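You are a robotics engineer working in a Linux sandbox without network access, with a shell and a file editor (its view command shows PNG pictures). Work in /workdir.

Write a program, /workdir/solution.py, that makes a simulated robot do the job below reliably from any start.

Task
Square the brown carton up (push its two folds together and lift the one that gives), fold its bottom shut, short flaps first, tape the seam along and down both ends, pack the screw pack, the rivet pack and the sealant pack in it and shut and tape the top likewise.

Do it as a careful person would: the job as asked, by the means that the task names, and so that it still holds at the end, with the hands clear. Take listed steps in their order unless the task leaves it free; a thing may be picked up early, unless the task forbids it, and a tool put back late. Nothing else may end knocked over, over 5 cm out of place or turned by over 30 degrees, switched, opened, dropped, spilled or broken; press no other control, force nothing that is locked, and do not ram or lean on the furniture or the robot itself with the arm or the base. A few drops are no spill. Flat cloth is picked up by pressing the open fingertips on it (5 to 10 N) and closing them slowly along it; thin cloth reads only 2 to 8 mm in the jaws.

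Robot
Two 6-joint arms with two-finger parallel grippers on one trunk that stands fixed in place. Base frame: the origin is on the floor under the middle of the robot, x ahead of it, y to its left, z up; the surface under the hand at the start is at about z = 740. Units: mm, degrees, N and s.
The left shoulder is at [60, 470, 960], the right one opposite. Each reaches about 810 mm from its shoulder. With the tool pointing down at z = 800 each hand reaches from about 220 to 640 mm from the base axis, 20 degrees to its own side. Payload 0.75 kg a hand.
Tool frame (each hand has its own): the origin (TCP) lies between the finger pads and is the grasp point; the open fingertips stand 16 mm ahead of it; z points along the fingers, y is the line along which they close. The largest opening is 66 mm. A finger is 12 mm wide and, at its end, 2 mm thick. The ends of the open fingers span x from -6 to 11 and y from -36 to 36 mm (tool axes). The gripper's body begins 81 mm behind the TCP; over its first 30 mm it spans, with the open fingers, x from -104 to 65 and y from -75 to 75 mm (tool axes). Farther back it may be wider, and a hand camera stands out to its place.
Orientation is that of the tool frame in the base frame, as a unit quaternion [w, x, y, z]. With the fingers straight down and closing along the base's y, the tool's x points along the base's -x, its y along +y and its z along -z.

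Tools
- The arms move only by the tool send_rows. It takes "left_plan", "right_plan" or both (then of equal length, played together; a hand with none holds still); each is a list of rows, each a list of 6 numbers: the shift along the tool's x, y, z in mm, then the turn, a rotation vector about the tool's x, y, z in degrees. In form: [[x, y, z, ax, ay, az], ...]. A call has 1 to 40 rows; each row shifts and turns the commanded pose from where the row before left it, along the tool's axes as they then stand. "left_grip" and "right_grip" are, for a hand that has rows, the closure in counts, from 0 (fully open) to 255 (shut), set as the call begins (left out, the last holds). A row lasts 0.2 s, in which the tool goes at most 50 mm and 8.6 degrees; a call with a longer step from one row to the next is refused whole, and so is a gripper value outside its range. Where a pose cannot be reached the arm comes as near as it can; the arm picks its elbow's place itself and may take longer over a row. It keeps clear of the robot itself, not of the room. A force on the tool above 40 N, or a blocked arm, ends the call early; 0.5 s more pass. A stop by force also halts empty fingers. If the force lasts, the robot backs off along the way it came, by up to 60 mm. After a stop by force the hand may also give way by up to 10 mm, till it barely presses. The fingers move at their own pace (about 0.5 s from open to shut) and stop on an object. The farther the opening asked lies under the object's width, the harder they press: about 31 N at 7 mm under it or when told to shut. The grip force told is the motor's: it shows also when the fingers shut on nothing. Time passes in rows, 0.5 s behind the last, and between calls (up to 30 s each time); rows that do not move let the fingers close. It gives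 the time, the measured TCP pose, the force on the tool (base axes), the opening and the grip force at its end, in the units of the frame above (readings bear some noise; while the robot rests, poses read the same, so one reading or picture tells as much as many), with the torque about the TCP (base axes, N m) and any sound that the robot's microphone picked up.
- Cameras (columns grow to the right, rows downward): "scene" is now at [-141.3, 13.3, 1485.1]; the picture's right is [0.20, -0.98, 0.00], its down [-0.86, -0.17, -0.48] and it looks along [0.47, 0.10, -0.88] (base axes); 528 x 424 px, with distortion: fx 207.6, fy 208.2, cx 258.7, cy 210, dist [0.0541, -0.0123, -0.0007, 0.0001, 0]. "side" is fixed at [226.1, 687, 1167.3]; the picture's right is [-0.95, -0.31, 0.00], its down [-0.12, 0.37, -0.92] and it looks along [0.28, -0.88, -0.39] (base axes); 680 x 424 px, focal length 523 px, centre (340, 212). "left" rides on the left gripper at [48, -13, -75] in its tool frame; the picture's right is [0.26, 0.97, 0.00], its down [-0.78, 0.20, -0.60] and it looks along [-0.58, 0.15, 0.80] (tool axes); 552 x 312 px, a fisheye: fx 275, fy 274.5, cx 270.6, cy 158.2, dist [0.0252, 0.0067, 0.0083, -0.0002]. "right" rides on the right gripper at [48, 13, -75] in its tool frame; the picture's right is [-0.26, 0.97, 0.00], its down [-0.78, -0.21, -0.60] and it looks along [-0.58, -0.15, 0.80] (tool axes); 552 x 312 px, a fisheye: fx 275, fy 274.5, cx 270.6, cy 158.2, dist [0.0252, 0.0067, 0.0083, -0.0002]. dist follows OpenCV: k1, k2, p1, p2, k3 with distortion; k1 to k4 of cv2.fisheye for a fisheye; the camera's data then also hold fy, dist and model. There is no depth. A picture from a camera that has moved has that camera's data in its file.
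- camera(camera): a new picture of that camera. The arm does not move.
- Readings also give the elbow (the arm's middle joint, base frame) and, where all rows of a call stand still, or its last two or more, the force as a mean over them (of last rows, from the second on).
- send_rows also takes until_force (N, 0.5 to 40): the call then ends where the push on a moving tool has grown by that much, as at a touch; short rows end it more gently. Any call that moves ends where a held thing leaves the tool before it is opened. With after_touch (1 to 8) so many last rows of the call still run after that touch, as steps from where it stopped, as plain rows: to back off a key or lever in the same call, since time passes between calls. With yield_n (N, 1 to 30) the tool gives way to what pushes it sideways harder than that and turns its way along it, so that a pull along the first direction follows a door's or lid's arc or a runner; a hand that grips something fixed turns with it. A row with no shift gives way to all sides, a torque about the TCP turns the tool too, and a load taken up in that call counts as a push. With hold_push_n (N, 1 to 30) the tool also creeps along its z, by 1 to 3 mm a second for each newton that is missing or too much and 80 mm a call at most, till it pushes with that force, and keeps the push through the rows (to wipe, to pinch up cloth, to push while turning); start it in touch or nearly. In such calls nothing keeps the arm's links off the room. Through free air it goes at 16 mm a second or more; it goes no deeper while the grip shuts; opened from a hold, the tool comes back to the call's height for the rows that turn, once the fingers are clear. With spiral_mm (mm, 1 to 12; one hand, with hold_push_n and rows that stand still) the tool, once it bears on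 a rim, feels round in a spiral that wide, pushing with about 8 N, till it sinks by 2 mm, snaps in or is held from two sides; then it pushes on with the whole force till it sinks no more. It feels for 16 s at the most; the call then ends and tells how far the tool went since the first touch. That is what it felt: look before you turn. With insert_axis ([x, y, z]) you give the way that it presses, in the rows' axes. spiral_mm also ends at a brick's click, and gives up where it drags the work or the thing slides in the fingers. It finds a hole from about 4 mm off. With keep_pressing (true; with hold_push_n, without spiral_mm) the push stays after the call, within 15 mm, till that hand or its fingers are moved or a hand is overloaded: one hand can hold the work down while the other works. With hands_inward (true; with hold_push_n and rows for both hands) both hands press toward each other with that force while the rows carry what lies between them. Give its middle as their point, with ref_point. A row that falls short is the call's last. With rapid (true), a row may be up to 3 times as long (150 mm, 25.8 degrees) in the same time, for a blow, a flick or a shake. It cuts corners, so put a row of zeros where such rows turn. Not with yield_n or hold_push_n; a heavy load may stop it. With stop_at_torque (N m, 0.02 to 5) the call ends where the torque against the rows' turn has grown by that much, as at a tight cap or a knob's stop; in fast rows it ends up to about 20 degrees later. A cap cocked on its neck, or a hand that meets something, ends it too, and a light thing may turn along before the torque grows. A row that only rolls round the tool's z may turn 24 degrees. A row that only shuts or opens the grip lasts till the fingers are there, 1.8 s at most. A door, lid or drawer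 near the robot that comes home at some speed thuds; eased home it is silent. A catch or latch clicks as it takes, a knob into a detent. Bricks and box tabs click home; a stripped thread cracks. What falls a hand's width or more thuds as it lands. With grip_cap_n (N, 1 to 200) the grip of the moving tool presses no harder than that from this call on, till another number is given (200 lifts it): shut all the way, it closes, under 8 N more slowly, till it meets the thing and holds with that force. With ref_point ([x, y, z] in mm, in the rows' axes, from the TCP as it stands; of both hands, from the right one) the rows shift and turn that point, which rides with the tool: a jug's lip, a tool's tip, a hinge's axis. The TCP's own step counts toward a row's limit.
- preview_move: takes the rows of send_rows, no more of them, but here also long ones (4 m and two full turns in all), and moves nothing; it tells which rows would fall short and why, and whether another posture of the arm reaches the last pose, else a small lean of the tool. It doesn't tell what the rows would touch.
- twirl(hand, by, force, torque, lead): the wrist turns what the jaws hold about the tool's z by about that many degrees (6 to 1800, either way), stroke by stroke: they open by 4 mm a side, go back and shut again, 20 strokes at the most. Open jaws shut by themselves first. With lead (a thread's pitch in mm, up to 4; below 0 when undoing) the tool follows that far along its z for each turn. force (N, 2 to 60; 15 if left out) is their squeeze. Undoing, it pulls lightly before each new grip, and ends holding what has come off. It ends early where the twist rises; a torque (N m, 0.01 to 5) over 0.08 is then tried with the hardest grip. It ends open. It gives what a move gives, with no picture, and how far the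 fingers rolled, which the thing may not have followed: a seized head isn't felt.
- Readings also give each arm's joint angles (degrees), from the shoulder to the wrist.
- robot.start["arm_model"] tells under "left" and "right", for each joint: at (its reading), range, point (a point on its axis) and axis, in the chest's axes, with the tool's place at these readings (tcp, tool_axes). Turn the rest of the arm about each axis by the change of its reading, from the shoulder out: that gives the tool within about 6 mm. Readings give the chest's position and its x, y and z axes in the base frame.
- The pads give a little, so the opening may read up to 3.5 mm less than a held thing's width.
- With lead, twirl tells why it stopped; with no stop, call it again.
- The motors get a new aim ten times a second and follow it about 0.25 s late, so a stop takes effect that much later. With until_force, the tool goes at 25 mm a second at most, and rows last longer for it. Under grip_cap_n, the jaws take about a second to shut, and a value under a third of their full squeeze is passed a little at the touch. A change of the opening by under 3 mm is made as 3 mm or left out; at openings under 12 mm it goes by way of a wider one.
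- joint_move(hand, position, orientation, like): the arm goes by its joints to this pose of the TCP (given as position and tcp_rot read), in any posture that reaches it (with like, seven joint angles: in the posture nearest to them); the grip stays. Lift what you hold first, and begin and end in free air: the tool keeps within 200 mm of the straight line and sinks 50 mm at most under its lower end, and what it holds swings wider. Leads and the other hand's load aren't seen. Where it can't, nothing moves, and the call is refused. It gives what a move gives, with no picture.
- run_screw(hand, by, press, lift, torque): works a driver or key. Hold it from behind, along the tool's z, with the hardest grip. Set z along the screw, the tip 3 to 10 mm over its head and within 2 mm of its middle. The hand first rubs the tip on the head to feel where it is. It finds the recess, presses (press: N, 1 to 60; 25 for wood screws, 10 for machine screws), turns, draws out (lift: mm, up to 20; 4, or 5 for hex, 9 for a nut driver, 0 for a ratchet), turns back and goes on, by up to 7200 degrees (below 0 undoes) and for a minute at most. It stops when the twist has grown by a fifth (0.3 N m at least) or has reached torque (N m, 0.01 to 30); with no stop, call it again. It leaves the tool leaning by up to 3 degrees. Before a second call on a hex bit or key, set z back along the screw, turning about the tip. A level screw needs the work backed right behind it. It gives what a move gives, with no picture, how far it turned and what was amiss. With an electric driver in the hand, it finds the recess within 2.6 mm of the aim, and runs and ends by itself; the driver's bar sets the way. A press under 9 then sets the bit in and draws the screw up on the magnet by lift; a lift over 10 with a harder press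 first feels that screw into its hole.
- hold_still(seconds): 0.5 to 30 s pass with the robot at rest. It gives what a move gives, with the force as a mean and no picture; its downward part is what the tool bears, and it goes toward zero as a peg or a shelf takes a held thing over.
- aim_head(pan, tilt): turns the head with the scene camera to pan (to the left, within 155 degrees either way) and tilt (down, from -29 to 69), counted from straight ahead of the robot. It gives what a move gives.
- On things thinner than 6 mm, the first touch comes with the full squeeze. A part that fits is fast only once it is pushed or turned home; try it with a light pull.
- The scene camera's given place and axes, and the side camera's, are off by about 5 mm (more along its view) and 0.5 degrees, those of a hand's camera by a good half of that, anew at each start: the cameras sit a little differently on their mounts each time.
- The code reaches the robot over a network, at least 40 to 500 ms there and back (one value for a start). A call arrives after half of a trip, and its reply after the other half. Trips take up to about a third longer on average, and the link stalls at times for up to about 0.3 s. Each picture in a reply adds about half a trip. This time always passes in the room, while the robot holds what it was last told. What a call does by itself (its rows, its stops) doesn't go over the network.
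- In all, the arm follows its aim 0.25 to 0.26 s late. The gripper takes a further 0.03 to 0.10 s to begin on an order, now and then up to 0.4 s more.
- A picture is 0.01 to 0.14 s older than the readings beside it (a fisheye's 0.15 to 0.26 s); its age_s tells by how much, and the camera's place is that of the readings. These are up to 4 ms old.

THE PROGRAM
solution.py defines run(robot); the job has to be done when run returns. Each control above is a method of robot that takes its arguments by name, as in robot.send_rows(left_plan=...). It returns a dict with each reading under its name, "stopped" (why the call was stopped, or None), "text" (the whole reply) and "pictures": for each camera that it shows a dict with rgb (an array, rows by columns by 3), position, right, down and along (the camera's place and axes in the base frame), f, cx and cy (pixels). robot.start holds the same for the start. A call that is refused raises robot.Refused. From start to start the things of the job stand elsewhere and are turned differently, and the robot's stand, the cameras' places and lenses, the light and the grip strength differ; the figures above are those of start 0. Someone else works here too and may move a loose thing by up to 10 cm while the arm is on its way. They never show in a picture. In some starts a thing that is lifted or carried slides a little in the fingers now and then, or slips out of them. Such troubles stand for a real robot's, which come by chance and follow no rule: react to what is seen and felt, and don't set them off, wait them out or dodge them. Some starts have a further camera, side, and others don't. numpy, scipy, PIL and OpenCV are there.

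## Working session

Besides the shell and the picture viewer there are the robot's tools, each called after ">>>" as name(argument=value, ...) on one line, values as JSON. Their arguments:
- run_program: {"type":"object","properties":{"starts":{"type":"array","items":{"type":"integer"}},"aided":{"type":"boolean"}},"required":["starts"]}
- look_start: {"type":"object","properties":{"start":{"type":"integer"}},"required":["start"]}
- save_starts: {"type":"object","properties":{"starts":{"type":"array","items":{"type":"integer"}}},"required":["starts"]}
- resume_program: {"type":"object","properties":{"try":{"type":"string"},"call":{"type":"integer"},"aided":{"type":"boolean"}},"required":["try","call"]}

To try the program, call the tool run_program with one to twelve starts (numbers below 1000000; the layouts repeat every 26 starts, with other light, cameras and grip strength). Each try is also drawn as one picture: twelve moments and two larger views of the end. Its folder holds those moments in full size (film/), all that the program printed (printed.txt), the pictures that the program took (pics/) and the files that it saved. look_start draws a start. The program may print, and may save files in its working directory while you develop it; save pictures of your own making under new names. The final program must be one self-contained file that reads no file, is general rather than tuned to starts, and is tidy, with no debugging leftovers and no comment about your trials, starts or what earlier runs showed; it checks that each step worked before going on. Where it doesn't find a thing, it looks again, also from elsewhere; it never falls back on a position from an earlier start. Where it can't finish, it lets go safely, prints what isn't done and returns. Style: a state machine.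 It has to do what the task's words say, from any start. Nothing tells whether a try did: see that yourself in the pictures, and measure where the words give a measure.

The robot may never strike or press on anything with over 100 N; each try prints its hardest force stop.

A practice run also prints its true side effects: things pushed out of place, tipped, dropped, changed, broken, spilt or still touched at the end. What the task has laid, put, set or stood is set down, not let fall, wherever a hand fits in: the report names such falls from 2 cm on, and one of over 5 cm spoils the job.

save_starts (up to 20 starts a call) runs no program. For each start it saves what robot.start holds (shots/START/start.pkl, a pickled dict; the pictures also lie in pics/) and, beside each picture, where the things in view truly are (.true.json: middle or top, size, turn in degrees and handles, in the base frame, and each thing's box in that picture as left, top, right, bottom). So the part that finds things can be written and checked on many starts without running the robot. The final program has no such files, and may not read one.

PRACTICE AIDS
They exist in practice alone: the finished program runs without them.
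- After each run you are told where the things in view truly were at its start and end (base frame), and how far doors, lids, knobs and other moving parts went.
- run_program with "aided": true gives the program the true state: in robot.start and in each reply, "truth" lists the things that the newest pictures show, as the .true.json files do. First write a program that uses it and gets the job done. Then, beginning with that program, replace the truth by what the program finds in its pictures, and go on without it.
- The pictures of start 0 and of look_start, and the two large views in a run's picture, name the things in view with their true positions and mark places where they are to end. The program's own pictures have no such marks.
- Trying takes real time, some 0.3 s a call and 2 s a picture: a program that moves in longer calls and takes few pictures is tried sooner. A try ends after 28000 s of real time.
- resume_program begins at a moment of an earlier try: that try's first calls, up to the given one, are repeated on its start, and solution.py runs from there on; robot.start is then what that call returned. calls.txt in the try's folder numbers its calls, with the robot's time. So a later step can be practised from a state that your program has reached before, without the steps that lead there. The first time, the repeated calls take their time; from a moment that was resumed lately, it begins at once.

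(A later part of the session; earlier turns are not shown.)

```bash
cd /workdir && sed -n 1,235p src/job.py
```

```text
# ---------------------------------------------------------------- the job

FLAT_PLACE, WORK_PLACE = on_bench(432, -110, -80), on_bench(410, -145, -75)
RESTS = [vec(80, y, TABLE) for y in (-90, 0, 90)]
SLOTS = {"screw pack": (-48, 42), "rivet pack": (58, 40), "sealant pack": (0, -32)}
LEANS = (0, -8, 8, -16, 16, -25, 25, -35, 35)
UP, CREASED, BENT, SPRUNG, DOWN = (0, 0, 0, 0), (45, 45, 0, 0), (50, 50, 22, 22), (80, 80, 53, 53), (90, 90, 90, 90)
SPREAD = dict(right=SHUT, left=OPEN)
MOST_VISITS = 10
LEVEL, WRIST_UP = vec(0, 0, 100, 0, 0, 0), vec(0, 0, 100, -90, -90, 0)


class Job(Senses):
    """The state machine: each state does one step, checks it and returns the next state."""

    def __init__(self, robot):
        super().__init__(robot)
        self.unpacked, self.seams, self.taped = list(PACKS), 0, False
        self.held = self.gun_home = None

    def run(self):
        state, visits = self.survey, collections.Counter()
        while state and visits[state] < MOST_VISITS:
            visits[state] += 1
            try:
                state = state()
            except (Trouble, self.robot.Refused) as trouble:
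                print(f"{state.__name__}: {trouble}")
                state = self.recover
        if state:
            self.give_up()

    def give_up(self):
        with contextlib.suppress(Trouble, self.robot.Refused):
            self.let_go()
        undone = ["squaring the carton up"] * (self.carton is None) + ["shutting and taping its bottom"] * (self.seams == 0)
        print("Not done:", ", ".join([*undone, *[f"packing the {name}" for name in self.unpacked], "shutting and taping its top"]))

    def let_go(self):
        """Takes the hands off the carton, puts back what they carry and parks them."""
        arms = self.arms
        name, carrier, pose, rise = self.held if self.held and arms.width[self.held[1]] > 10 else [None] * 4
        arms.move(grip={h: max(arms.opening[h], 24) for h in HANDS if h != carrier}, wait=1, **arms.goal)
        for hand in sorted(HANDS, key=lambda h: -arms.at(h).p[2]):
            if hand == carrier:
                arms.withdraw(hand, 0, 1250 if name == GUN else 1070)
            elif not arms.parked(hand):
                arms.withdraw(hand, 80, 1070)
                self.park(hand)
        if name == GUN:
            self.return_gun()
        elif name:
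            self.put(carrier, pose, rise)
        self.held = None

    def recover(self):
        """After any trouble: lets go, looks how far the job has truly come and goes on from there."""
        self.let_go()
        last = self.carton
        if last is None:
            return self.clear_bench if self.calibrated else self.survey
        if self.seams and self.unpacked:
            shapes = [(dict(lying=0, upper=UP, lower=90), self.pack)]
            shapes += [] if last.lower else [(dict(lying=0), self.tip_over), (dict(lying=1), self.set_upright)]
        elif last.upper[NEAR] > 30:
            shapes = [(dict(upper=SPRUNG), self.shut_again), (dict(upper=DOWN), self.check_seam)]
        elif last.upper[RIGHT] > 30:
            shapes = [(dict(upper=CREASED), self.fold_long), (dict(upper=BENT), self.fold_long), (dict(upper=SPRUNG), self.shut_again)]
        elif self.seams:
            shapes = [(dict(upper=UP), self.fold_top), (dict(upper=CREASED), self.fold_top)]
        else:
            shapes = [(dict(lying=0, corner=corner), self.overfold) for corner in (45, 70, 95, 120)]
            if last.lying:
                shapes += [(dict(corner=8), self.shift_flat), *[(dict(corner=corner), self.stand) for corner in (32, 56, 80)]]
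        return self.recognise(shapes, 160, range(-24, 25, 8))

    def survey(self):
        self.robot.aim_head(**GAZE)
        self.park(*HANDS)
        self.arms.move(grip={h: OPEN for h in HANDS})
        self.calibrate()
        return self.clear_bench

    def easiest(self, options, others, rise):
        """Of (cost, hand, pose, ...) the cheapest that can be reached from above and keeps the hand clear of other things."""
        for _, hand, pose, *rest in sorted(options, key=lambda option: option[0]):
            body = pose @ hand_points(OPEN)
            postures = [self.arms.solve(hand, pose + up * Z, PARK, margin=5) for up in (0, rise)]
            if all(q is not None and q[2] > 28 and q[4] > 15 for q in postures) and body[:, 2].min() > pose.p[2] - 28 and clearance(body, others) > 6:
                return hand, pose, *rest
        raise Trouble("no hand can get at it")

    def others(self, name):
        return [pack_block(other, self.things[other]) for other in self.unpacked if other != name]

    def take(self, name, hand, grasp, rise, opening=OPEN):
        """Picks a thing up, the tool posed as `grasp` in its frame."""
        arms, pose = self.arms, self.things[name] @ grasp
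        arms.go(42, grip={hand: OPEN}, **{hand: arms.posture(hand, pose + rise * Z)})
        arms.settle(hand)
        arms.go(20, **{hand: pose + 70 * Z + 35 * unit(pose.R[:, 0] * (1, 1, 0))})
        check(self.see_closely(name, hand), f"the {name} is no longer where it was")
        pose = self.things[name] @ grasp
        arms.go(15, grip={hand: opening}, **{hand: pose + 45 * Z})
        self.see_closely(name, hand)
        arms.steer(**{hand: [pose + 32 * Z, pose + 2 * Z]})
        check(np.linalg.norm(arms.at(hand).p - pose.p) < 10, f"the fingers have not got round the {name}")
        arms.go(grip={hand: SHUT}, wait=2)
        self.held = name, hand, pose, rise
        arms.go(20, **{hand: pose + rise * Z})
        check(arms.width[hand] > 10, f"the {name} has not come along")

    def put(self, hand, pose, rise):
        arms = self.arms
        arms.go(30, **{hand: arms.posture(hand, pose + rise * Z)})
        arms.go(15, **{hand: pose + 15 * Z})
        arms.steer(**{hand: [pose]})
        arms.go(grip={hand: min(arms.width[hand] + 14, OPEN)}, wait=1)
        self.held = None
        arms.go(20, **{hand: pose + rise * Z})
        arms.go(42, **{hand: PARK})

    def clear_bench(self):
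        """Sets the packs aside on the robot's own table, one at a time."""
        self.see(*self.unpacked)
        waiting = [name for name in self.unpacked if self.things[name].p[2] < TABLE]
        if not waiting:
            return self.shift_flat
        name = min(waiting, key=lambda name: self.things[name].p[0])
        pack, others = self.things[name], self.others(name)
        hand, pose, pitch, roll = self.easiest([(abs(pitch) + 4 * abs(lean) + 5 * (pose := on_pack(pack, pitch, lean, roll)).R[0, 0], hand, pose, pitch, roll)
                                                for hand, pitch, lean, roll in itertools.product(HANDS, range(-54, 55, 9), LEANS, (0, 180))], others, 150)
        free = [Pose(p, turn(Z, yaw)) for p in RESTS for yaw in (0, 180, -25, 25, 155, 205) if clearance(p[None] + 20 * Z, others) > 45]
        _, down = self.easiest([(np.linalg.norm(rotvec(pose.R.T @ (down := on_pack(rest, pitch, 0, roll)).R)) / 20 - 50 * abs(rest.R[0, 0]) + rest.p[1] / 10, hand, down)
                                for rest in free], others, 70)
        self.take(name, hand, pack.inv() @ pose, 150)
        self.put(hand, down, 70)
        return self.clear_bench

    def shift_flat(self):
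        """Slides the flat carton to where both hands reach its folds: pressed in the middle it shifts, near its end it turns."""
        arms, flat, self.carton = self.arms, self.see_flat(), None
        shift, twist = FLAT_PLACE @ (100, 0, 0) - flat @ (100, 0, 0), wrap(yaw_of(FLAT_PLACE) - yaw_of(flat))
        log(shift, twist)
        if np.linalg.norm(shift) < 18 and abs(twist) < 5:
            return self.square
        if np.linalg.norm(shift) > (18 if abs(twist) < 5 else 50):
            way = [flat @ (75, 0, 15) + share * (shift + 10 * unit(shift)) for share in np.linspace(0, 1, 5)]
        else:
            way = [flat.about(flat @ (100, 0, 0), Z, share * (twist + 4 * np.sign(twist))) @ (240, 0, 15) for share in np.linspace(0, 1, 5)]
        arms.go(42, grip=dict(right=SHUT), right=arms.posture("right", on_flat(way[0] + 50 * Z)))
        arms.go(10, right=[on_flat(way[0]), on_flat(way[0], -7 * Z), *[on_flat(b, 3 * unit(b - a) - 7 * Z) for a, b in zip(way, way[1:])],
                           on_flat(way[-1], -7 * Z), on_flat(way[-1] + 10 * Z)])
        arms.go(42, right=[on_flat(way[-1] + 80 * Z), PARK])
        return self.shift_flat

    def square(self):
        """Pushes the flat carton's folds together and lifts the right one, past the right angle so that it stays open."""
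        arms, flat = self.arms, self.flat

        def beside(gap, height):
            return dict(left=on_left_fold(flat, gap, height), right=on_right_fold(flat, 3, 11, gap=gap) + height * Z)

        def lift(step, *stages):
            """Each stage gives the carton's corner, both hands' tilts and the push. Tells how far apart the folds then are."""
            arms.go(step, step / 2, left=[on_left_fold(flat, tilt=tilt, force=push * X - 6 * Z) for _, tilt, _, push in stages],
                    right=[on_right_fold(flat, corner, tilt, push) for corner, _, tilt, push in stages])
            peek(self, 'side')
            return np.linalg.norm(arms.at("left") @ FINGERTIP - arms.at("right") @ vec(-5, 0, 7))

        arms.go(grip=dict(left=4.5, right=45), **{h: arms.posture(h, pose) for h, pose in beside(16, 70).items()})
        arms.settle(*HANDS)
        arms.go(15, **beside(12, 8))
        arms.go(4, left=on_left_fold(flat, 12, force=-4 * Z), right=beside(12, 0)["right"])
        span = lift(4, (3, 36, 11, 0), (3, 36, 11, 8), (12, 36, 11, 8), *[(12, 30 + 2 * k, 12 + 4 * (-1) ** k, 18) for k in range(7)])
        shrunk = span - lift(5, (16, 40, 20, 17), (24, 40, 25, 12), (36, 40, 28, 7))
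        log(span, shrunk)
        if not 1 < shrunk < 25:
            lift(8, (20, 36, 22, 6), (3, 36, 11, 4), (3, 36, 11, 0))
            raise Trouble("the carton has not opened")
        arc = ((36, 40, 28), (48, 43, 25), (60, 46, 10), (72, 48, -3), (85, 49, -10), (97, 49, -15))
        lift(8, *[(*stage, 3) for stage in arc[1:]], *[(*stage, 1) for stage in arc[-2::-1]], (30, 40, 25, 0))
        arms.go(25, left=[on_left_fold(flat, 10, 30, 40), on_left_fold(flat, 20, 120)], right=[on_right_fold(flat, 30, 25, gap=15) + up * Z for up in (10, 120)])
        arms.go(42, left=PARK, right=PARK)
        self.carton = Carton(flat @ Pose((85 * cosd(34), 0, 0)), lying=1, corner=34)
        self.see_carton((-12, -6, 0, 6, 12))
        return self.stand

    def pinch(self, hand):
        self.arms.go(grip={hand: SHUT}, wait=3)
        check(1 < self.arms.width[hand] < 8, f"the {hand} hand has missed its flap")

    def stand(self):
        """Takes the lying carton by the upper one of its bottom flaps and stands it up, bottom uppermost."""
        arms, lying = self.arms, self.carton
        pinch = pinching(lying, -10, 0)
        scoop = [pinch.about(pinch.p, lying.place.R[:, 0], -pitch) + lying.place.R @ (0, depth, up) for pitch, depth, up in
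                 ((45, -62, 110), (45, -62, 8), (32, -25, -2), (16, 0, -2))]
        arms.go(42, grip=dict(right=50), right=arms.posture("right", scoop[0], vec(70, 0, 140, -100, 60, 50)))
        arms.go(12, right=scoop[1])
        arms.go(12, right=scoop[2:])
        self.pinch("right")
        corner = lying.corner + 16
        self.carton = Carton(WORK_PLACE @ Pose(20 * X), corner=corner)
        end = pinching(self.carton, -10, 0)
        way = {r: scoop[-1].toward(end, (r - 16) / 74) for r in (18, 30, 45, 68, 90)}
        arms.go(15, 5, right=[pose + (BENCH + 221 * sind(r) + 170 * sind(corner + 4) * cosd(r) + 15 - pose.p[2]) * Z for r, pose in way.items()])
        arms.go(5, right=end)
        arms.go(grip=dict(right=40), wait=2)
        arms.go(30, right=[end.back(95), PARK])
        self.see_carton((-16, -8, 0, 8, 16))
        return self.overfold

    def overfold(self):
        """Shifts the far wall past the right angle while the left hand stops the rest, so that the carton stays square."""
        arms, carton = self.arms, self.carton
        pinch = pinching(carton)
        arms.go(42, grip=dict(left=SHUT, right=40), left=arms.posture("left", on_left_wall(carton, 70) + 60 * Z, WRIST_UP), right=arms.posture("right", pinch.back(110)))
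        arms.settle(*HANDS)
        arms.go(15, left=on_left_wall(carton, 15), right=pinch)
        self.pinch("right")
        shapes = [Carton(WORK_PLACE + 2 * Z, corner=corner) for corner in (*np.linspace(carton.corner, 136, 6), 120, 100, 80)]
        arms.go(8, left=[on_left_wall(shape) for shape in shapes], right=[pinching(shape) for shape in shapes])
        arms.go(20, left=on_left_wall(shapes[-1], 90) + 60 * Z, right=(pinching(shapes[-1]) + -2 * Z).pushing(-5 * Z))
        self.see_carton((-8, 0, 8), place=WORK_PLACE, corner=80)
        return self.fold_left

    def crease(self, *hands):
        """Bends short flaps all the way in, so that they no longer stand up.

        One hand alone pushes close to the wall that the other holds, so as not to push the walls askew."""
        arms, angles = self.arms, (0, 15, 30, 45, 60, 80, 104)
        holder, = set(HANDS) - set(hands) or [None]
        top = self.carton.top() @ Pose(OWN_SIDE.get(holder, 0) * 85 * (self.carton.across() - Y))
        aside = lambda angle: np.interp(angle, (25, 70), (30 * OWN_SIDE.get(holder, 0), 0))
```

```bash
cd /workdir && sed -n 236,460p src/job.py
```

```text
        hold = {holder: [arms.aim(holder).pushing(top.R @ (-4 * OWN_SIDE[holder] * cosd(a) * (a > 0), 0, -5)) for a in angles]} if holder else {}
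        arms.go(grip={h: 40 for h in hands}, **{h: arms.posture(h, on_short_flap(top, h, 0, aside(0), gap=60) + 50 * Z) for h in hands})
        arms.settle(*hands)
        arms.go(12, **{h: [on_short_flap(top, h, 0, aside(0), gap=gap) for gap in (50, 4)] for h in hands})
        arms.go(7, **{h: [on_short_flap(top, h, a, aside(a), force=4.5 * (a > 0)) for a in angles] for h in hands}, **hold); peek(self, 'side')
        arms.go(15, **{h: [on_short_flap(top, h, a, aside(90), gap=gap) for a, gap in ((75, 4), (50, 4), (0, 30))] for h in hands})
        self.see_carton(place=on_bench(*top.p[:2], yaw_of(top)), corner=90, upper=(45, 45 * ("right" in hands), 0, 0))

    def fold_left(self):
        self.crease("left")
        return self.fold_right

    def fold_right(self):
        arms, pinch, hold = self.arms, self.arms.aim("right"), on_near_flap(self.carton.top())
        arms.go(15, grip=dict(left=30), left=[hold.back(70), hold])
        self.pinch("left")
        arms.go(grip=dict(right=30), wait=2, right=pinch)
        arms.go(20, right=pinch.back(95))
        self.crease("right")
        arms.go(grip=dict(left=30), wait=2, left=hold)
        arms.go(20, left=hold.back(70))
        return self.fold_long

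    def fold_top(self):
        self.centred()
        self.crease(*HANDS)
        return self.fold_long

    def centred(self):
        """The standing carton; if it has strayed from the work place, both hands first move it back by its end walls."""
        arms, carton = self.arms, self.see_carton()
        off = WORK_PLACE.inv() @ carton.place
        if np.linalg.norm(off.p) < 25 and abs(yaw_of(off)) < 5:
            return carton

        def hold(top, *stages):
            return {h: [by_end_wall(top, h, *stage) for stage in stages] for h in HANDS}

        begin, end = carton.top(), carton.but(place=WORK_PLACE).top()
        arms.go(grip={h: OPEN for h in HANDS}, **{h: arms.posture(h, by_end_wall(begin, h, 50, 40)) for h in HANDS})
        arms.go(6, **hold(begin, (10, 0), (0, 0), (0, 0, 9), (0, 6, 9)))
        arms.go(6, 2, **hold(end, (0, 6, 9), (0, 0, 9), (0, 0), (15, 0)))
        arms.go(20, **hold(end, (50, 80)))
        return self.see_carton(place=WORK_PLACE)

    def push_long(self, hand, **other_hand):
        arms, top = self.arms, self.carton.top()
        before = on_long_flap(top, hand, 0, SPREAD[hand])
        arms.go(20, grip={hand: SPREAD[hand]}, **{hand: [before + OWN_SIDE[hand] * 60 * top.R[:, 0], before]})
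        arms.go(7, **{hand: [on_long_flap(top, hand, a, SPREAD[hand], force=f) for a, f in ((25, 0), (45, 3), (65, 6), (80, 9), (90, 15))]}, **other_hand)

    def keep_shut(self):
        """The left hand stays across the seam and holds both long flaps down."""
        pose = on_long_flap(self.carton.top(), "right", 90)
        self.arms.go(right=[pose, pose + 100 * Z, PARK])
        self.see_carton(upper=DOWN)
        log("      height", (self.arms.at("left") @ FINGERTIP - self.carton.top().p)[2])
        check((self.arms.at("left") @ FINGERTIP - self.carton.top().p)[2] < 28, "the long flaps have not gone down")
        return self.fetch_gun

    def fold_long(self):
        """Bends the long flaps in over the short ones; then one hand after the other lets go and pushes its flap down."""
        arms, top = self.arms, self.centred().top()
        arms.go(20, grip={h: 48 for h in HANDS}, **{h: [arms.posture(h, forking(top, h, -10).back(40)), forking(top, h, -10)] for h in HANDS})
        arms.go(8, **{h: [forking(top, h, 50), forking(top, h, 75, 3), forking(top, h, 98, 5)] for h in HANDS})
        arms.go(swing=3, grip={h: 16 for h in HANDS}, **{h: [bending(top, h, a, 1, 5) for a in (12, 25, 45)] for h in HANDS})
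        arms.go(swing=3, grip={h: SHUT for h in HANDS}, wait=2, **{h: [bending(top, h, a, force=4) for a in (45, 52)] for h in HANDS}); peek(self, 'side')
        make_way = [bending(top, "left", a, force=8).pushing(f * top.R[:, 1]) for a, f in ((48, 1), (40, 3), (25, 3), (20, 1), (20, 0))]
        for hand, other_hand in (("right", dict(left=make_way)), ("left", {})):
            loose = bending(top, hand, 35) + 6 * Z
            arms.go(swing=4, **{hand: loose})
            arms.go(grip={hand: 16}, wait=1)
            arms.go(15, **{hand: [loose.back(45), loose.back(85)]})
            self.push_long(hand, **other_hand)
        return self.keep_shut

    def shut_again(self):
        """Pushes long flaps down that have been shut before."""
        top = self.centred().top()
        for hand in SPREAD:
            self.arms.go(**{hand: self.arms.posture(hand, on_long_flap(top, hand, 0) + top.R @ (OWN_SIDE[hand] * 90, 0, 70))})
            self.push_long(hand)
        return self.keep_shut

    def fetch_gun(self):
        self.see(GUN)
        self.take(GUN, "right", holding_gun(Pose()), 250, 44)
        if self.gun_home is None or np.linalg.norm(self.things[GUN].p - self.gun_home.p) > 35:
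            self.gun_home = self.things[GUN]
        return self.seat_gun

    def seat_gun(self):
        """The gun droops in the fingers: its nose is propped on the bench while the hand turns square to it."""
        def prop(step, swing, *stages):
            self.arms.go(step, swing, right=[self.arms.posture("right", propping_gun(*stage), LEVEL) for stage in stages])

        self.see_seat()
        prop(25, 6, (45, 40, 70))
        prop(10, 4, (45, 40), (45, 25), (45, 10), (48, 0), (60, 0))
        prop(25, 6, (75, 0, 30), (90, 0, 140))
        check(abs(self.see_seat()[0]) < 14, "the tape gun sits askew in the fingers")
        return self.tape

    def tape(self):
        """Rolls the tape up the right end, along the seam and down the left end; the left hand holds the carton all the while."""
        arms, top, wall, r = self.arms, self.carton.top(), END + BOARD / 2 + ROLLER_RADIUS, ROLLER_RADIUS
        handle, sounds = arms.width["right"], collections.defaultdict(str)

        def twist():
            """A push on the roller twists the gun between the fingers; their opening tells by how much."""
            return PAD_TWIST * np.clip(arms.width["right"] - handle, 0, 7)

        def roll(part, step, *stages, twisted=0):
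            arms.go(step, 4, right=[rolling(top, self.seat, twisted, *stage) for stage in stages])
            sounds[part] += arms.heard

        roll("air", 25, (wall + 60, 20, -30), (wall + 30, -45, -45))
        roll("right end", 6, (wall, -45, -45, (-3, 0)))
        z = -45
        for _ in range(9):
            roll("right end", 6, (wall, z, -45, (-6.5, 0)), twisted=-twist())
            below = -roller_height(top, arms.at("right"), self.seat, -twist())
            log("      below", round(below))
            if below < 12:
                break
            z += min(below - 7, 13)
        peek(self, 'side')
        roll("edge", 6, (wall + 2, -10, -42), (wall + 4, 10, -32), (wall - 8, r + 14, -15), (108, r + 10, -5), (108, r, 0), (108, r, 0, (0, -6)))
        roll("seam", 6, (20, r, 5, (-2, -6)), (20, r, 5, (0, -9)))
        straddle = arms.aim("left"); peek(self, 'side')
        arms.go(grip=dict(left=30), left=[straddle, straddle + 40 * Z, arms.posture("left", on_far_corner(top, 28))])
        arms.go(6, left=[on_far_corner(top), on_far_corner(top, force=27)])
        roll("seam", 12, (-112, r, 20, (0, -6)))
        roll("edge", 6, (-116, r, 25), (-wall, r + 3, 45), (-wall - 8, 2, 62), (-wall - 4, -8, 70)); peek(self, 'side')
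        for z, deeper in ((-8, 8), (-10, 17), (-24, 19), (-38, 21), (-50, 23)):
            unheard = z < -30 and "rip" not in sounds["left end"]
            roll("left end", 6, (deeper + 8 * unheard - wall, z + 2 * twist(), 70)); peek(self, 'side')
        roll("air", 6, (-wall - 14, -48, 62))
        arms.go(left=[on_far_corner(top), *[on_far_corner(top, up) + top.R @ (x, y, 0) for x, y, up in ((0, 0, 18), (-105, 52, 18), (-305, 52, 53))], PARK])
        roll("air", 15, (-185, -35, 30), (-205, -30, 15))
        roll("air", 25, (-190, 60, 10), (120, 80, 0))
        log("      sounds", {k: v.replace("heard: ", " ") for k, v in sounds.items()})
        self.taped = (all("rip" in sounds[part] for part in ("right end", "seam", "left end"))
                      and not any("snap" in sounds[part] for part in ("edge", "seam", "left end")))
        return self.return_gun

    def return_gun(self):
        arms = self.arms
        arms.go(25, 6, right=arms.posture("right", propping_gun(90, 0, 200), LEVEL))
        pose = holding_gun(self.gun_home, *np.clip(self.see_seat(), -20, 20))
        arms.go(25, 6, right=arms.posture("right", pose + 240 * Z))
        arms.go(10, right=pose + 2 * Z)
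        arms.go(grip=dict(right=44), wait=2)
        self.held = None
        arms.go(right=[pose + 120 * Z, PARK])
        return self.check_seam

    def check_seam(self):
        """The tape has to have run in one piece over all three faces, and has to hold the flaps down."""
        inspect(self)
        holds = self.recognise([(dict(upper=DOWN), True), (dict(upper=SPRUNG), False)], 60, (-6, 0, 6))
        taped, self.taped = self.taped, False
        if not (taped and holds):
            return self.shut_again
        self.seams += 1
        return self.tip_over if self.unpacked else None

    def roll_over(self, y, z, roll, then):
        """Takes the carton by its end walls at y, z and gives it a quarter turn toward the robot, after which it is as `then`."""
        arms, carton = self.arms, self.carton
        corners = carton.place.inv() @ np.concatenate([panel.corners() for panel in carton.panels()]) - (0, y, z)
        height = lambda angle: -(corners @ turn(X, angle)[2]).min()
        begin, end = carton.place @ Pose((0, y, 0)), WORK_PLACE @ Pose((0, -40, 0))

        def hold(step, *stages):
            arms.go(step, 4, **{h: [on_end_wall(begin.toward(end, angle / 90), h, 0, height(angle) + up, roll + angle, gap, force)
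                                    for angle, up, gap, force in stages] for h in HANDS})

        arms.go(grip={h: OPEN for h in HANDS}, **{h: arms.posture(h, on_end_wall(begin, h, 0, z + 40, roll, 70), WRIST_UP) for h in HANDS})
        arms.settle(*HANDS)
        hold(20, (0, 0, 40, 0), (0, 0, 10, 0))
        hold(3, (0, 0, 0, 0), (0, 0, 0, 14))
        hold(10, *[(angle, 14, 0, 14) for angle in range(0, 91, 15)], (90, 0, 0, 14))
        hold(12, (90, 0, 0, 0), (90, 5, 35, 0), (90, 40, 70, 0))
        self.carton = then
        self.see_carton(place=end @ Pose((0, z + BENCH - carton.pose().p[2], 0)))

    def tip_over(self):
        self.roll_over(45, 146, -45, self.carton.but(lying=1))
        return self.set_upright

    def set_upright(self):
        self.roll_over(22, 129, -90, self.carton.but(lying=0, upper=UP, lower=90))
        self.park(*HANDS)
        return self.pack

    def pack(self):
        """Puts the next pack in. The hand nearly fills the carton, so it leans, and sets the pack down on one edge."""
        name = self.unpacked[0]
        self.see(*self.unpacked)
        pack, place = self.things[name], self.see_carton().place
        body, slot = hand_points(2 * PACKS[name][1] + 12), Pose((*SLOTS[name], 2 * BOARD))

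        def inside(pitch, lean, roll):
            return on_pack(slot, pitch, 0, roll).about(slot @ (0, -np.sign(lean) * PACKS[name][1], 0), X, lean)

        def room(way):
            points = inside(*way) @ body
            gaps = (END - 12, SIDE) - np.abs(points[points[:, 2] < 2 * RIM + FLAP + 25, :2]).max(0)
            return gaps.min() + gaps.sum() / 10

        ways = [way for way in itertools.product(range(-36, 37, 4), range(-20, 21, 4), (0, 180))
                if all(self.arms.solve("right", place @ inside(*way) + up * Z, PARK, margin=12) is not None for up in (0, 215))]
        pitch, lean, roll = way = max(ways, key=room)
        log(name, way, room(way))
        _, pose = self.easiest([(abs(lean) + (pose := on_pack(pack @ Pose(R=turn(Z, end)), pitch, lean, roll)).R[1, 0], "right", pose)
                                for lean in LEANS for end in (0, 180)], self.others(name), 70)
        self.take(name, "right", pack.inv() @ pose, 70)
        self.arms.go(30, right=Pose((150, -200, TABLE + 200), pose.R))
        self.put("right", place @ inside(*way), 215)
        self.unpacked.remove(name)
        self.look_down("right", place)
        return self.pack if self.unpacked else self.fold_top
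```

```bash
cd /workdir && cat src/shapes.py src/flaps.py src/senses.py
```

```text
# ---------------------------------------------------------------- shapes of things

BENCH, TABLE = 740.0, 833.0             # heights of the work bench and of the robot's own table
BOARD, FLAP = 3.6, 86.0
END, SIDE, RIM = 121.8, 86.8, 46.8      # from the carton's middle to its end walls, long walls and short flaps' creases
LEFT, RIGHT, NEAR, FAR = range(4)
PACKS = {"screw pack": vec(50, 26, 20), "rivet pack": vec(35, 24, 18), "sealant pack": vec(67.5, 20, 17)}
GUN = "tape gun"
CORNERS = np.array(list(itertools.product((-1, 1), repeat=3)), float)


def on_bench(x, y, yaw):
    return Pose((x, y, BENCH), turn(Z, yaw))


def yaw_of(pose):
    return heading(pose.R[:, 0])


class Block:
    """A box, given by the pose of its middle and its half sizes."""

    def __init__(self, pose, half):
        self.pose, self.half = pose, np.asarray(half, float)

    def corners(self):
        return self.pose @ (CORNERS * self.half)

    def footprint(self):
        """Points all over its middle plane."""
        x, y = np.meshgrid(*(np.linspace(-h, h, 2 + int(h / 10)) for h in self.half[:2]))
        return self.pose @ np.stack([x.ravel(), y.ravel(), 0 * x.ravel()], 1)

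    def distance(self, points):
        d = np.abs((points - self.pose.p) @ self.pose.R) - self.half
        return (np.linalg.norm(np.maximum(d, 0), axis=-1) + np.minimum(d.max(-1), 0)).min()


ROBOT_TABLE = Block(Pose((-300, 0, TABLE - 100)), (500, 900, 100))


def clearance(points, blocks):
    return min((block.distance(points) for block in blocks), default=np.inf)


def pack_block(name, pose):
    return Block(pose + PACKS[name][2] * Z, PACKS[name])


def flat_block(pose):
    return Block(pose @ Pose((86, 0, 10)), (208, 137, 10))


def gun_blocks(pose):
    return [Block(pose @ Pose(middle), half) for middle, half in
            (((37, 9, 0), (50, 52, 29)), ((-85, -18, 0), (70, 12, 29)), ((115, -35, 0), (40, 30, 29)))]


@functools.cache
def hand_points(opening):
    """Points on the surface of a gripper, in its tool frame."""
    g = opening / 2
    parts = [[(16, -2, 10, s * g, s * (g + 2)), (-21, -14, 17, s * (g + 4), s * (g + 16)), (-72, -24, 26, s * (g + 8), s * (g + 36))]
             for s in (-1, 1)]
    parts += [[(-77, -30, 30, -62, 62), (-98, -32, 32, -62, 62)], [(-70, 36, 62, -24, 24), (-95, 36, 65, -24, 24)],
              [(-96, -104, -65, -21, 21), (-136, -110, -36, -21, 21)], [(-98, -36, 22, -25, 25), (-160, -28, 28, -28, 28), (-220, -28, 28, -28, 28)]]
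    slices = [np.add(a, f * np.subtract(b, a)) for part in parts for a, b in zip(part, part[1:]) for f in np.linspace(0, 1, 4)]
    return np.array([(x, y, z) for z, x0, x1, y0, y1 in slices for x in np.linspace(x0, x1, 3) for y in np.linspace(y0, y1, 2 + int(abs(y1 - y0) / 40))])


def arm_balls(hand, q, opening):
    """Centres and radii of balls that cover an arm."""
    elbow, wrist, tool = arm_points(hand, q)
    links = [*np.linspace(SHOULDER[hand] - 110 * Z, SHOULDER[hand], 4), *np.linspace(SHOULDER[hand], elbow, 10), *np.linspace(elbow, wrist, 10), tool.back(150).p]
    return [(p, 50) for p in links] + [(p, 14) for p in tool @ hand_points(round(opening))]


class Carton:
    """The opened carton. Its frame lies amid the walls: x along the long ones, y across them, z toward the `upper` flaps.

    `corner` is the angle between the near and the left wall. Flaps are listed left, right, near, far; 90 is shut."""

    def __init__(self, place, lying=0, corner=90.0, upper=(0, 0, 0, 0), lower=0.0):
        self.place, self.lying, self.corner, self.upper, self.lower = place, lying, corner, np.array(upper, float), lower

    def but(self, **changes):
        return Carton(**{**vars(self), **changes})

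    def pose(self):
        if self.lying:
            return self.place @ Pose((0, 0, BOARD + (SIDE - BOARD / 2) * sind(self.corner)), turn(X, 90))
        return self.place + (RIM + BOARD + max(FLAP * cosd(self.lower), BOARD / 2)) * Z

    def top(self):
        return self.pose() + RIM * Z

    def across(self):
        return vec(cosd(self.corner), sind(self.corner), 0)

    def panels(self):
        """The four walls, each followed by its upper and its lower flap."""
        pose, across, panels = self.pose(), self.across(), []
        for k, (middle, along) in enumerate(((-120 * X, across), (120 * X, -across), (-85 * across, -X), (85 * across, X))):
            out, length, crease = np.cross(Z, along), (85, 120)[k // 2], RIM + BOARD * (k // 2)
            wall = pose @ Pose(middle + out * BOARD / 2, np.column_stack([along, out, Z]))
            panels.append(Block(wall, (length + BOARD / 2, BOARD / 2, crease)))
            for s, angle in ((1, self.upper[k]), (-1, self.lower)):
                flap = wall @ Pose((0, 0, s * crease), turn(X, s * angle)) @ Pose((0, 0, s * FLAP / 2))
                panels.append(Block(flap, (length - 3, BOARD / 2, FLAP / 2)))
        return panels
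# ---------------------------------------------------------------- tool poses
# Frames of the carton have x along the seam to the right, y away from the robot and z up; `top` lies amid its upper opening.
# The left hand works the left short flap and the near long one, the right hand the other two.

OWN_SIDE = {"left": -1, "right": 1}
ROLLER, ROLLER_RADIUS = vec(141.5, -51, 0), 12.5      # these points are in the tape gun's frame
GUN_HANDLE, GUN_BALANCE, GUN_WEIGHT = vec(-43, -17.9, -2), vec(20, 0, 0), 4.5
PAD_TWIST = 3.5                                       # degrees of the gun's twist that prise the fingers apart by 1 mm


def slanted(hand, tilt, camera_side=-X):
    """A tool that points down and leans out over its own end of the carton."""
    return axes((-OWN_SIDE[hand] * sind(tilt), 0, -cosd(tilt)), x=camera_side)


def touching(frame, point, R, force=(0, 0, 0)):
    """Tool pose with the fingertips exerting a force at a point, all given in a frame."""
    return (frame @ tip_at(point, R)).pushing(frame.R @ force, frame @ point)


def on_pack(pack, pitch=0, lean=0, roll=0):
    """The jaws close across a pack; the tool is pitched along it, and leans across it where that is the only way to reach."""
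    R = turn(X, lean) @ turn(Y, pitch) @ turn(Z, roll) @ axes(-Z, x=X)
    return pack @ Pose(22 * Z - R @ (3, 0, 9), R)


def on_flat(point, force=(0, 0, 0)):
    """The right hand's fingertips on a point of the flat carton, the tool leaning toward its shoulder."""
    out = (point - SHOULDER["right"]) * (1, 1, 0)
    tilt = np.interp(np.linalg.norm(out), (480, 720), (5, 45))
    return touching(Pose(), point, axes(sind(tilt) * unit(out) - cosd(tilt) * Z, x=-out), force)


def on_left_fold(flat, gap=0.0, height=0.0, tilt=36, force=(0, 0, 0)):
    """One of the left hand's fingertips rests on the bench; the other, a board's thickness above, meets the fold at its crease."""
    return touching(flat, vec(-END - 2 - gap, 0, 2.7 + height), slanted("left", tilt, -Y), force)


def on_right_fold(flat, corner, tilt, force=0.0, gap=0.0):
    """The sides of the right hand's fingers bear on the fold that rises, pushing along the carton's diagonal."""
    fold, R = vec(END, 0, 4) + (np.interp(corner, (20, 80), (168, 175)) + gap) * vec(cosd(corner), 0, sind(corner)), slanted("right", tilt, X)
    contact = vec(np.interp(corner, (20, 60), (-5, -7)), 0, np.interp(corner, (20, 60), (9, 0)))
    return (flat @ Pose(fold - R @ contact, R)).pushing(-force * flat.R @ vec(cosd(corner / 2), 0, sind(corner / 2)))


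def pinching(carton, x=25, tilt=20):
    """The right hand holds the far flap from above."""
    return carton.pose() @ Pose(85 * carton.across() + (x, BOARD / 2, RIM + 36), slanted("right", tilt, X))


def on_left_wall(carton, gap=0.0):
    wall = carton.top() @ Pose(-120 * X, turn(Z, carton.corner - 90))
    return touching(wall, vec(-BOARD - 2 - gap, -40, -20), turn(Z, 45 - carton.corner / 2) @ slanted("left", 80))


def on_short_flap(top, hand, angle, y=0.0, tilt=None, gap=4.0, force=0.0):
    s = OWN_SIDE[hand]
    along, inward = vec(-s * sind(angle), 0, cosd(angle)), vec(-s * cosd(angle), 0, -sind(angle))
    point = vec(s * END, y, 0) + np.interp(angle, (30, 80), (70, 55)) * along - gap * inward
    return touching(top, point, slanted(hand, tilt or 48 - angle / 6), force * inward)


def on_long_flap(top, hand, angle, spread=0.0, gap=6.0, force=0.0):
    """With the fingers spread, only the outer one bears on the flap."""
    s = OWN_SIDE[hand]
    along, inward = vec(0, -s * sind(angle), cosd(angle)), vec(0, -s * cosd(angle), -sind(angle))
    point = vec(s * 80, s * (SIDE - spread / 2), BOARD) + np.interp(angle, (20, 80), (66, 54)) * along - gap * inward
    return touching(top, point, slanted(hand, 35), force * inward)


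def forking(top, hand, angle, force=0.0):
    """The jaws lie on both faces of the long flap, and the inner finger bears on the short flap."""
    s = OWN_SIDE[hand]
    point = vec(s * (END - 45 * sind(angle)), s * SIDE, 7 + 45 * cosd(angle) - 10 * (angle < 0))
    return touching(top, point, slanted(hand, 50), -force * Z)


def bending(top, hand, angle, loose=0.0, force=0.0):
    """The fork turned in about the long flap's crease; a loose one reaches deeper and keeps its inner finger at the wall."""
    s = OWN_SIDE[hand]
    fork = forking(top, hand, 90 + 8 * loose * ramp(angle, 45, 25)) + s * 4 * loose * top.R[:, 1]
    return fork.about(top @ (0, s * SIDE, BOARD), top.R[:, 0], s * angle).pushing(-force * Z)


def on_near_flap(top):
    return touching(top, vec(-93, -SIDE, 63), slanted("left", 50))


def on_far_corner(top, height=0.0, force=0.0):
    """The left hand lies low behind the seam and holds the shut carton down."""
    return touching(top, vec(-95, 58, 12.4 + height), turn(Z, -34) @ slanted("left", 70), -force * Z)


def on_end_wall(place, hand, y, z, roll, gap=0.0, force=0.0):
    s = OWN_SIDE[hand]
    R = turn(Z, -max(s, 0) * (2 + gap / 4)) @ turn(Y, -5 * s) @ turn(X, roll) @ axes(-s * X, x=-Z)
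    return touching(place, vec(s * (END + 3 + gap), y, z), R, -s * force * X)


def by_end_wall(top, hand, gap, height, force=0.0):
    s = OWN_SIDE[hand]
    return touching(top, vec(s * (END + 5 + gap), 0, height - 35), slanted(hand, 55), -s * force * X)


def holding_gun(gun, droop=0.0, along=0.0, across=0.0):
    return gun @ Pose(GUN_HANDLE - (along, 0, across), axes((sind(droop), 0, -cosd(droop)), x=X)).back(9)


def propping_gun(angle, droop=0.0, height=0.0):
    """The gun points down toward the right shoulder at an angle, with its nose at a height over the bench."""
    handle = SHOULDER["right"] * (1, 1, 0) + turn(Z, -5) @ (440, 0, BENCH + 197 * sind(angle) + 25 * cosd(angle) + height)
    gun = Pose(handle, turn(Z, 175) @ turn(Y, angle)) @ Pose(-GUN_HANDLE)
    return holding_gun(gun, droop)


def rolling(top, seat, twist, x, z, lean, push=(0, 0)):
    """The gun's roller lies across the seam at x, z over the shut flaps and pushes along x and z; its handle leans to the left."""
    R, roller = top.R @ axes(-Y, x=(sind(lean), 0, -cosd(lean))), top @ (x, 0, z + 1.5 * BOARD)
    gun = Pose(roller - R @ ROLLER, R)
    tool = holding_gun(gun, *seat).about(gun @ GUN_HANDLE, R[:, 2], twist)
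    return tool.pushing(GUN_WEIGHT * Z, gun @ GUN_BALANCE).pushing(top.R @ (push[0], 0, push[1]), roller)


def roller_height(top, tool, seat, twist):
    gun = tool @ holding_gun(Pose(), *seat).inv()
    return (gun.about(gun @ GUN_HANDLE, gun.R[:, 2], -twist) @ ROLLER - top.p)[2] - 1.5 * BOARD
# ---------------------------------------------------------------- knowing where things are

GAZE = dict(pan=-20, tilt=50)
BENCH_MIDDLE, GUN_AREA = on_bench(450, -200, 0), on_bench(440, -580, 0) + 29 * Z
PACK_AREAS = [*[(on_bench(x, y, 0), 110) for y in (60, 250, -130, -320) for x in (380, 550)], (Pose((60, 0, TABLE)), 130)]


def in_clear_view(pixels):
    """Which pixels of a hand camera's picture lie beside the fingers."""
    u, v = pixels[..., 0], pixels[..., 1]
    return (np.abs(u - 275) < 265) & (v > 8) & (v < 304) & ((v < 80) | (np.abs(u - 272) < 60 + 0.2 * v))


class Senses:
    def __init__(self, robot):
        self.robot = robot
        self.arms = Arms(robot)
        self.mount, self.scene_error, self.calibrated = dict(MOUNT), np.zeros(6), False
        self.flat, self.carton, self.seat, self.things = None, None, None, {}

    def look(self, camera):
        if camera != "scene":
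            self.arms.read(self.robot.hold_still(seconds=0.5))
        arms, view = self.arms, View(self.robot.camera(camera=camera)["pictures"][camera])
        if camera == "scene":
            view.pose = nudge(view.pose, self.scene_error)
            view.hide(ball for h in HANDS for ball in arm_balls(h, arms.joints(h), arms.width[h]))
        else:
            view.pose = arms.at(camera) @ self.mount[camera]
            view.hidden[:] = ~in_clear_view(np.dstack(np.indices(view.hidden.shape)[::-1]))
        return view

    def park(self, *hands):
        self.arms.move(step=42, **{h: PARK for h in hands})
        self.arms.settle(*hands)

    def look_down(self, hand, place):
        """A picture from a free hand that goes as near over a place as it can, and back."""
        out = (place.p - SHOULDER[hand]) * (1, 1, 0)
        tool = Pose(SHOULDER[hand] + min(np.linalg.norm(out) - 60, 480) * unit(out) + 140 * Z, axes(0.35 * unit(out) - Z, x=-out))
        self.arms.go(42, grip={hand: OPEN}, **{hand: self.arms.posture(hand, tool)})
        view = self.look(hand)
        self.arms.go(42, **{hand: PARK})
        return view

    def views(self, place):
        """Pictures of a place, for as long as more are asked for: from the head, with the head turned to it, and from the hands."""
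        yield self.look("scene")
        self.robot.aim_head(pan=heading(place.p + 140 * X), tilt=58)
        view = self.look("scene")
        self.robot.aim_head(**GAZE)
        yield view
        for hand in HANDS:
            if self.arms.parked(hand):
                yield self.look_down(hand, place)

    def see_flat(self):
        for view in self.views(BENCH_MIDDLE):
            self.flat = search_flat(view)
            if self.flat:
                return self.flat
        raise Trouble("the flat carton is not to be seen")

    def see(self, *names):
        """Finds packs or the gun, wherever they lie."""
        areas, missing = ((GUN_AREA, 200),) if GUN in names else PACK_AREAS, list(names)
        for view in self.views(areas[0][0]):
            for name in list(missing):
                pose, share = max((find_thing(view, name, *area, range(-90, 90, 12)) for area in areas), key=lambda found: found[1])
                if share > 0.6:
                    self.things[name] = pose
                    missing.remove(name)
            if not missing:
                return
        raise Trouble(f"the {missing[0]} is not to be seen")

    def see_closely(self, name, hand):
        """Whether a thing still lies under the hand that is about to take it."""
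        pose, share = find_thing(self.look(hand), name, self.things[name], 40, range(-12, 13, 6))
        there = share > 0.45 and np.linalg.norm(pose.p - self.things[name].p) < 25
        if there:
            self.things[name] = pose
        return there

    def see_seat(self):
        """How the gun sits in the right hand: its droop, and how far it has slid along and across its handle."""
        view, tool = self.look("right"), self.arms.at("right")
        red = ramp(view.red - view.yellow, 0.08, 0.25) * ramp(view.light, 0.15, 0.25)

        def covered(seat):
            gun = tool @ Pose(seat[3] * Y, turn(Z, seat[4])) @ holding_gun(Pose(), *seat[:3]).inv()
            return red[silhouette(view, coloured_parts(GUN, gun)) > 0]

        def misfit(seat):
            return (0.45 - covered(seat)).sum() + 60 * ((seat[1:] / (8, 5, 3, 3)) ** 2).sum()

        seat = min((vec(droop, along, 0, 0, 0) for droop in range(-40, 66, 4) for along in range(0, 41, 8)), key=misfit)
        seat = minimize(misfit, seat, method="Nelder-Mead", options=dict(initial_simplex=seat + 4 * np.eye(6, 5), xatol=0.1, fatol=3)).x
        log("      seat", seat, covered(seat).mean())
        if covered(seat).mean() < 0.6:
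            raise Trouble("the tape gun is not in the hand")
        self.seat = seat[:3]
        return self.seat

    def see_carton(self, corners=(0,), **expected):
        """Finds the carton, which has to have the shape that is expected of it."""
        guess = self.carton.but(**expected)
        for view in self.views(guess.place):
            for reach, yaws in ((40, (-4, 0, 4)), (130, range(-24, 25, 6))):
                carton, share = find_carton(view, guess, reach, yaws, corners)
                if share > 0.62:
                    self.carton = carton
                    return carton
        raise Trouble("the carton is not as it should be")

    def recognise(self, shapes, reach, yaws):
        """Of (changes, meaning) finds the changes to the carton that explain its picture best, and tells their meaning."""
        for view in self.views(self.carton.place):
            found = [(*find_carton(view, self.carton.but(**changes), reach, yaws, (-6, 6)), meaning) for changes, meaning in shapes]
            carton, share, meaning = max(found, key=lambda entry: support(view, entry[0]) * (1 + entry[1]))
            log("      recognise", *[f"{str(getattr(m, '__name__', m))[:8]}:{support(view, c):.0f}/{s:.2f}" for c, s, m in found])
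            if share > 0.62:
                self.carton = carton
                return meaning
        raise Trouble("the carton cannot be made out")

    def viewpoints(self, hand):
        """Joint angles from which a hand's camera sees the flat carton, each as unlike the ones before as can be."""
        view, middle = View(self.robot.start["pictures"][hand]), self.flat @ FLAT_MIDDLE
        found, random = [], np.random.default_rng(0)
        for *eye, roll, nod in random.uniform((220, -560, 1020, 0, 4), (520, 160, 1180, 360, 18), (1500, 5)):
            tool = Pose(eye, axes(middle - eye, x=turn(Z, roll) @ X)) @ MOUNT[hand].inv()
            tool = tool.about(vec(*eye), tool.R[:, 1], -nod)
            q = self.arms.solve(hand, tool, PARK, margin=12)
            if q is None or q[4] < 25 or abs(q[3]) > 70 or abs(q[5]) > 120 or tool.p[0] > 520:
                continue
            view.pose = tool @ MOUNT[hand]
            seen = in_clear_view(view.project(self.flat @ FLAT_TOP.points)).mean()
            found.append((np.linalg.norm(middle - eye) / 600 - seen, q))
        found, chosen = [q for _, q in sorted(found, key=lambda f: f[0])[:60]], []
        while found and len(chosen) < 9:
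            chosen.append(max(found, key=lambda q: min((np.abs((q - c) * (2, 1, 1, 1, 1, 0.5)).sum() for c in chosen), default=0)))
        return sorted(chosen[:6], key=lambda q: q[5]) + chosen[6:]

    def calibrate(self):
        """Learns the arms' and cameras' errors from pictures of the flat carton, which has to lie still meanwhile."""
        flat = self.see_flat()
        fit = Calibration(self.look("scene"), flat)
        for hand in HANDS:
            for q in self.viewpoints(hand):
                self.arms.move(step=45, **{hand: q})
                fit.add(hand, self.arms.joints(hand), self.look(hand))
                if fit.count(hand) == 6:
                    break
            self.park(hand)
        log(np.array(fit.solve()), fit.zero, fit.flat.p)
        if np.linalg.norm(self.see_flat().p - flat.p) > 8 or min(map(fit.count, HANDS)) < 3:
            raise Trouble("the pictures of the flat carton do not agree")
        self.arms.zero, self.mount, self.scene_error, self.calibrated = fit.zero, fit.mount, fit.scene_error, True
```

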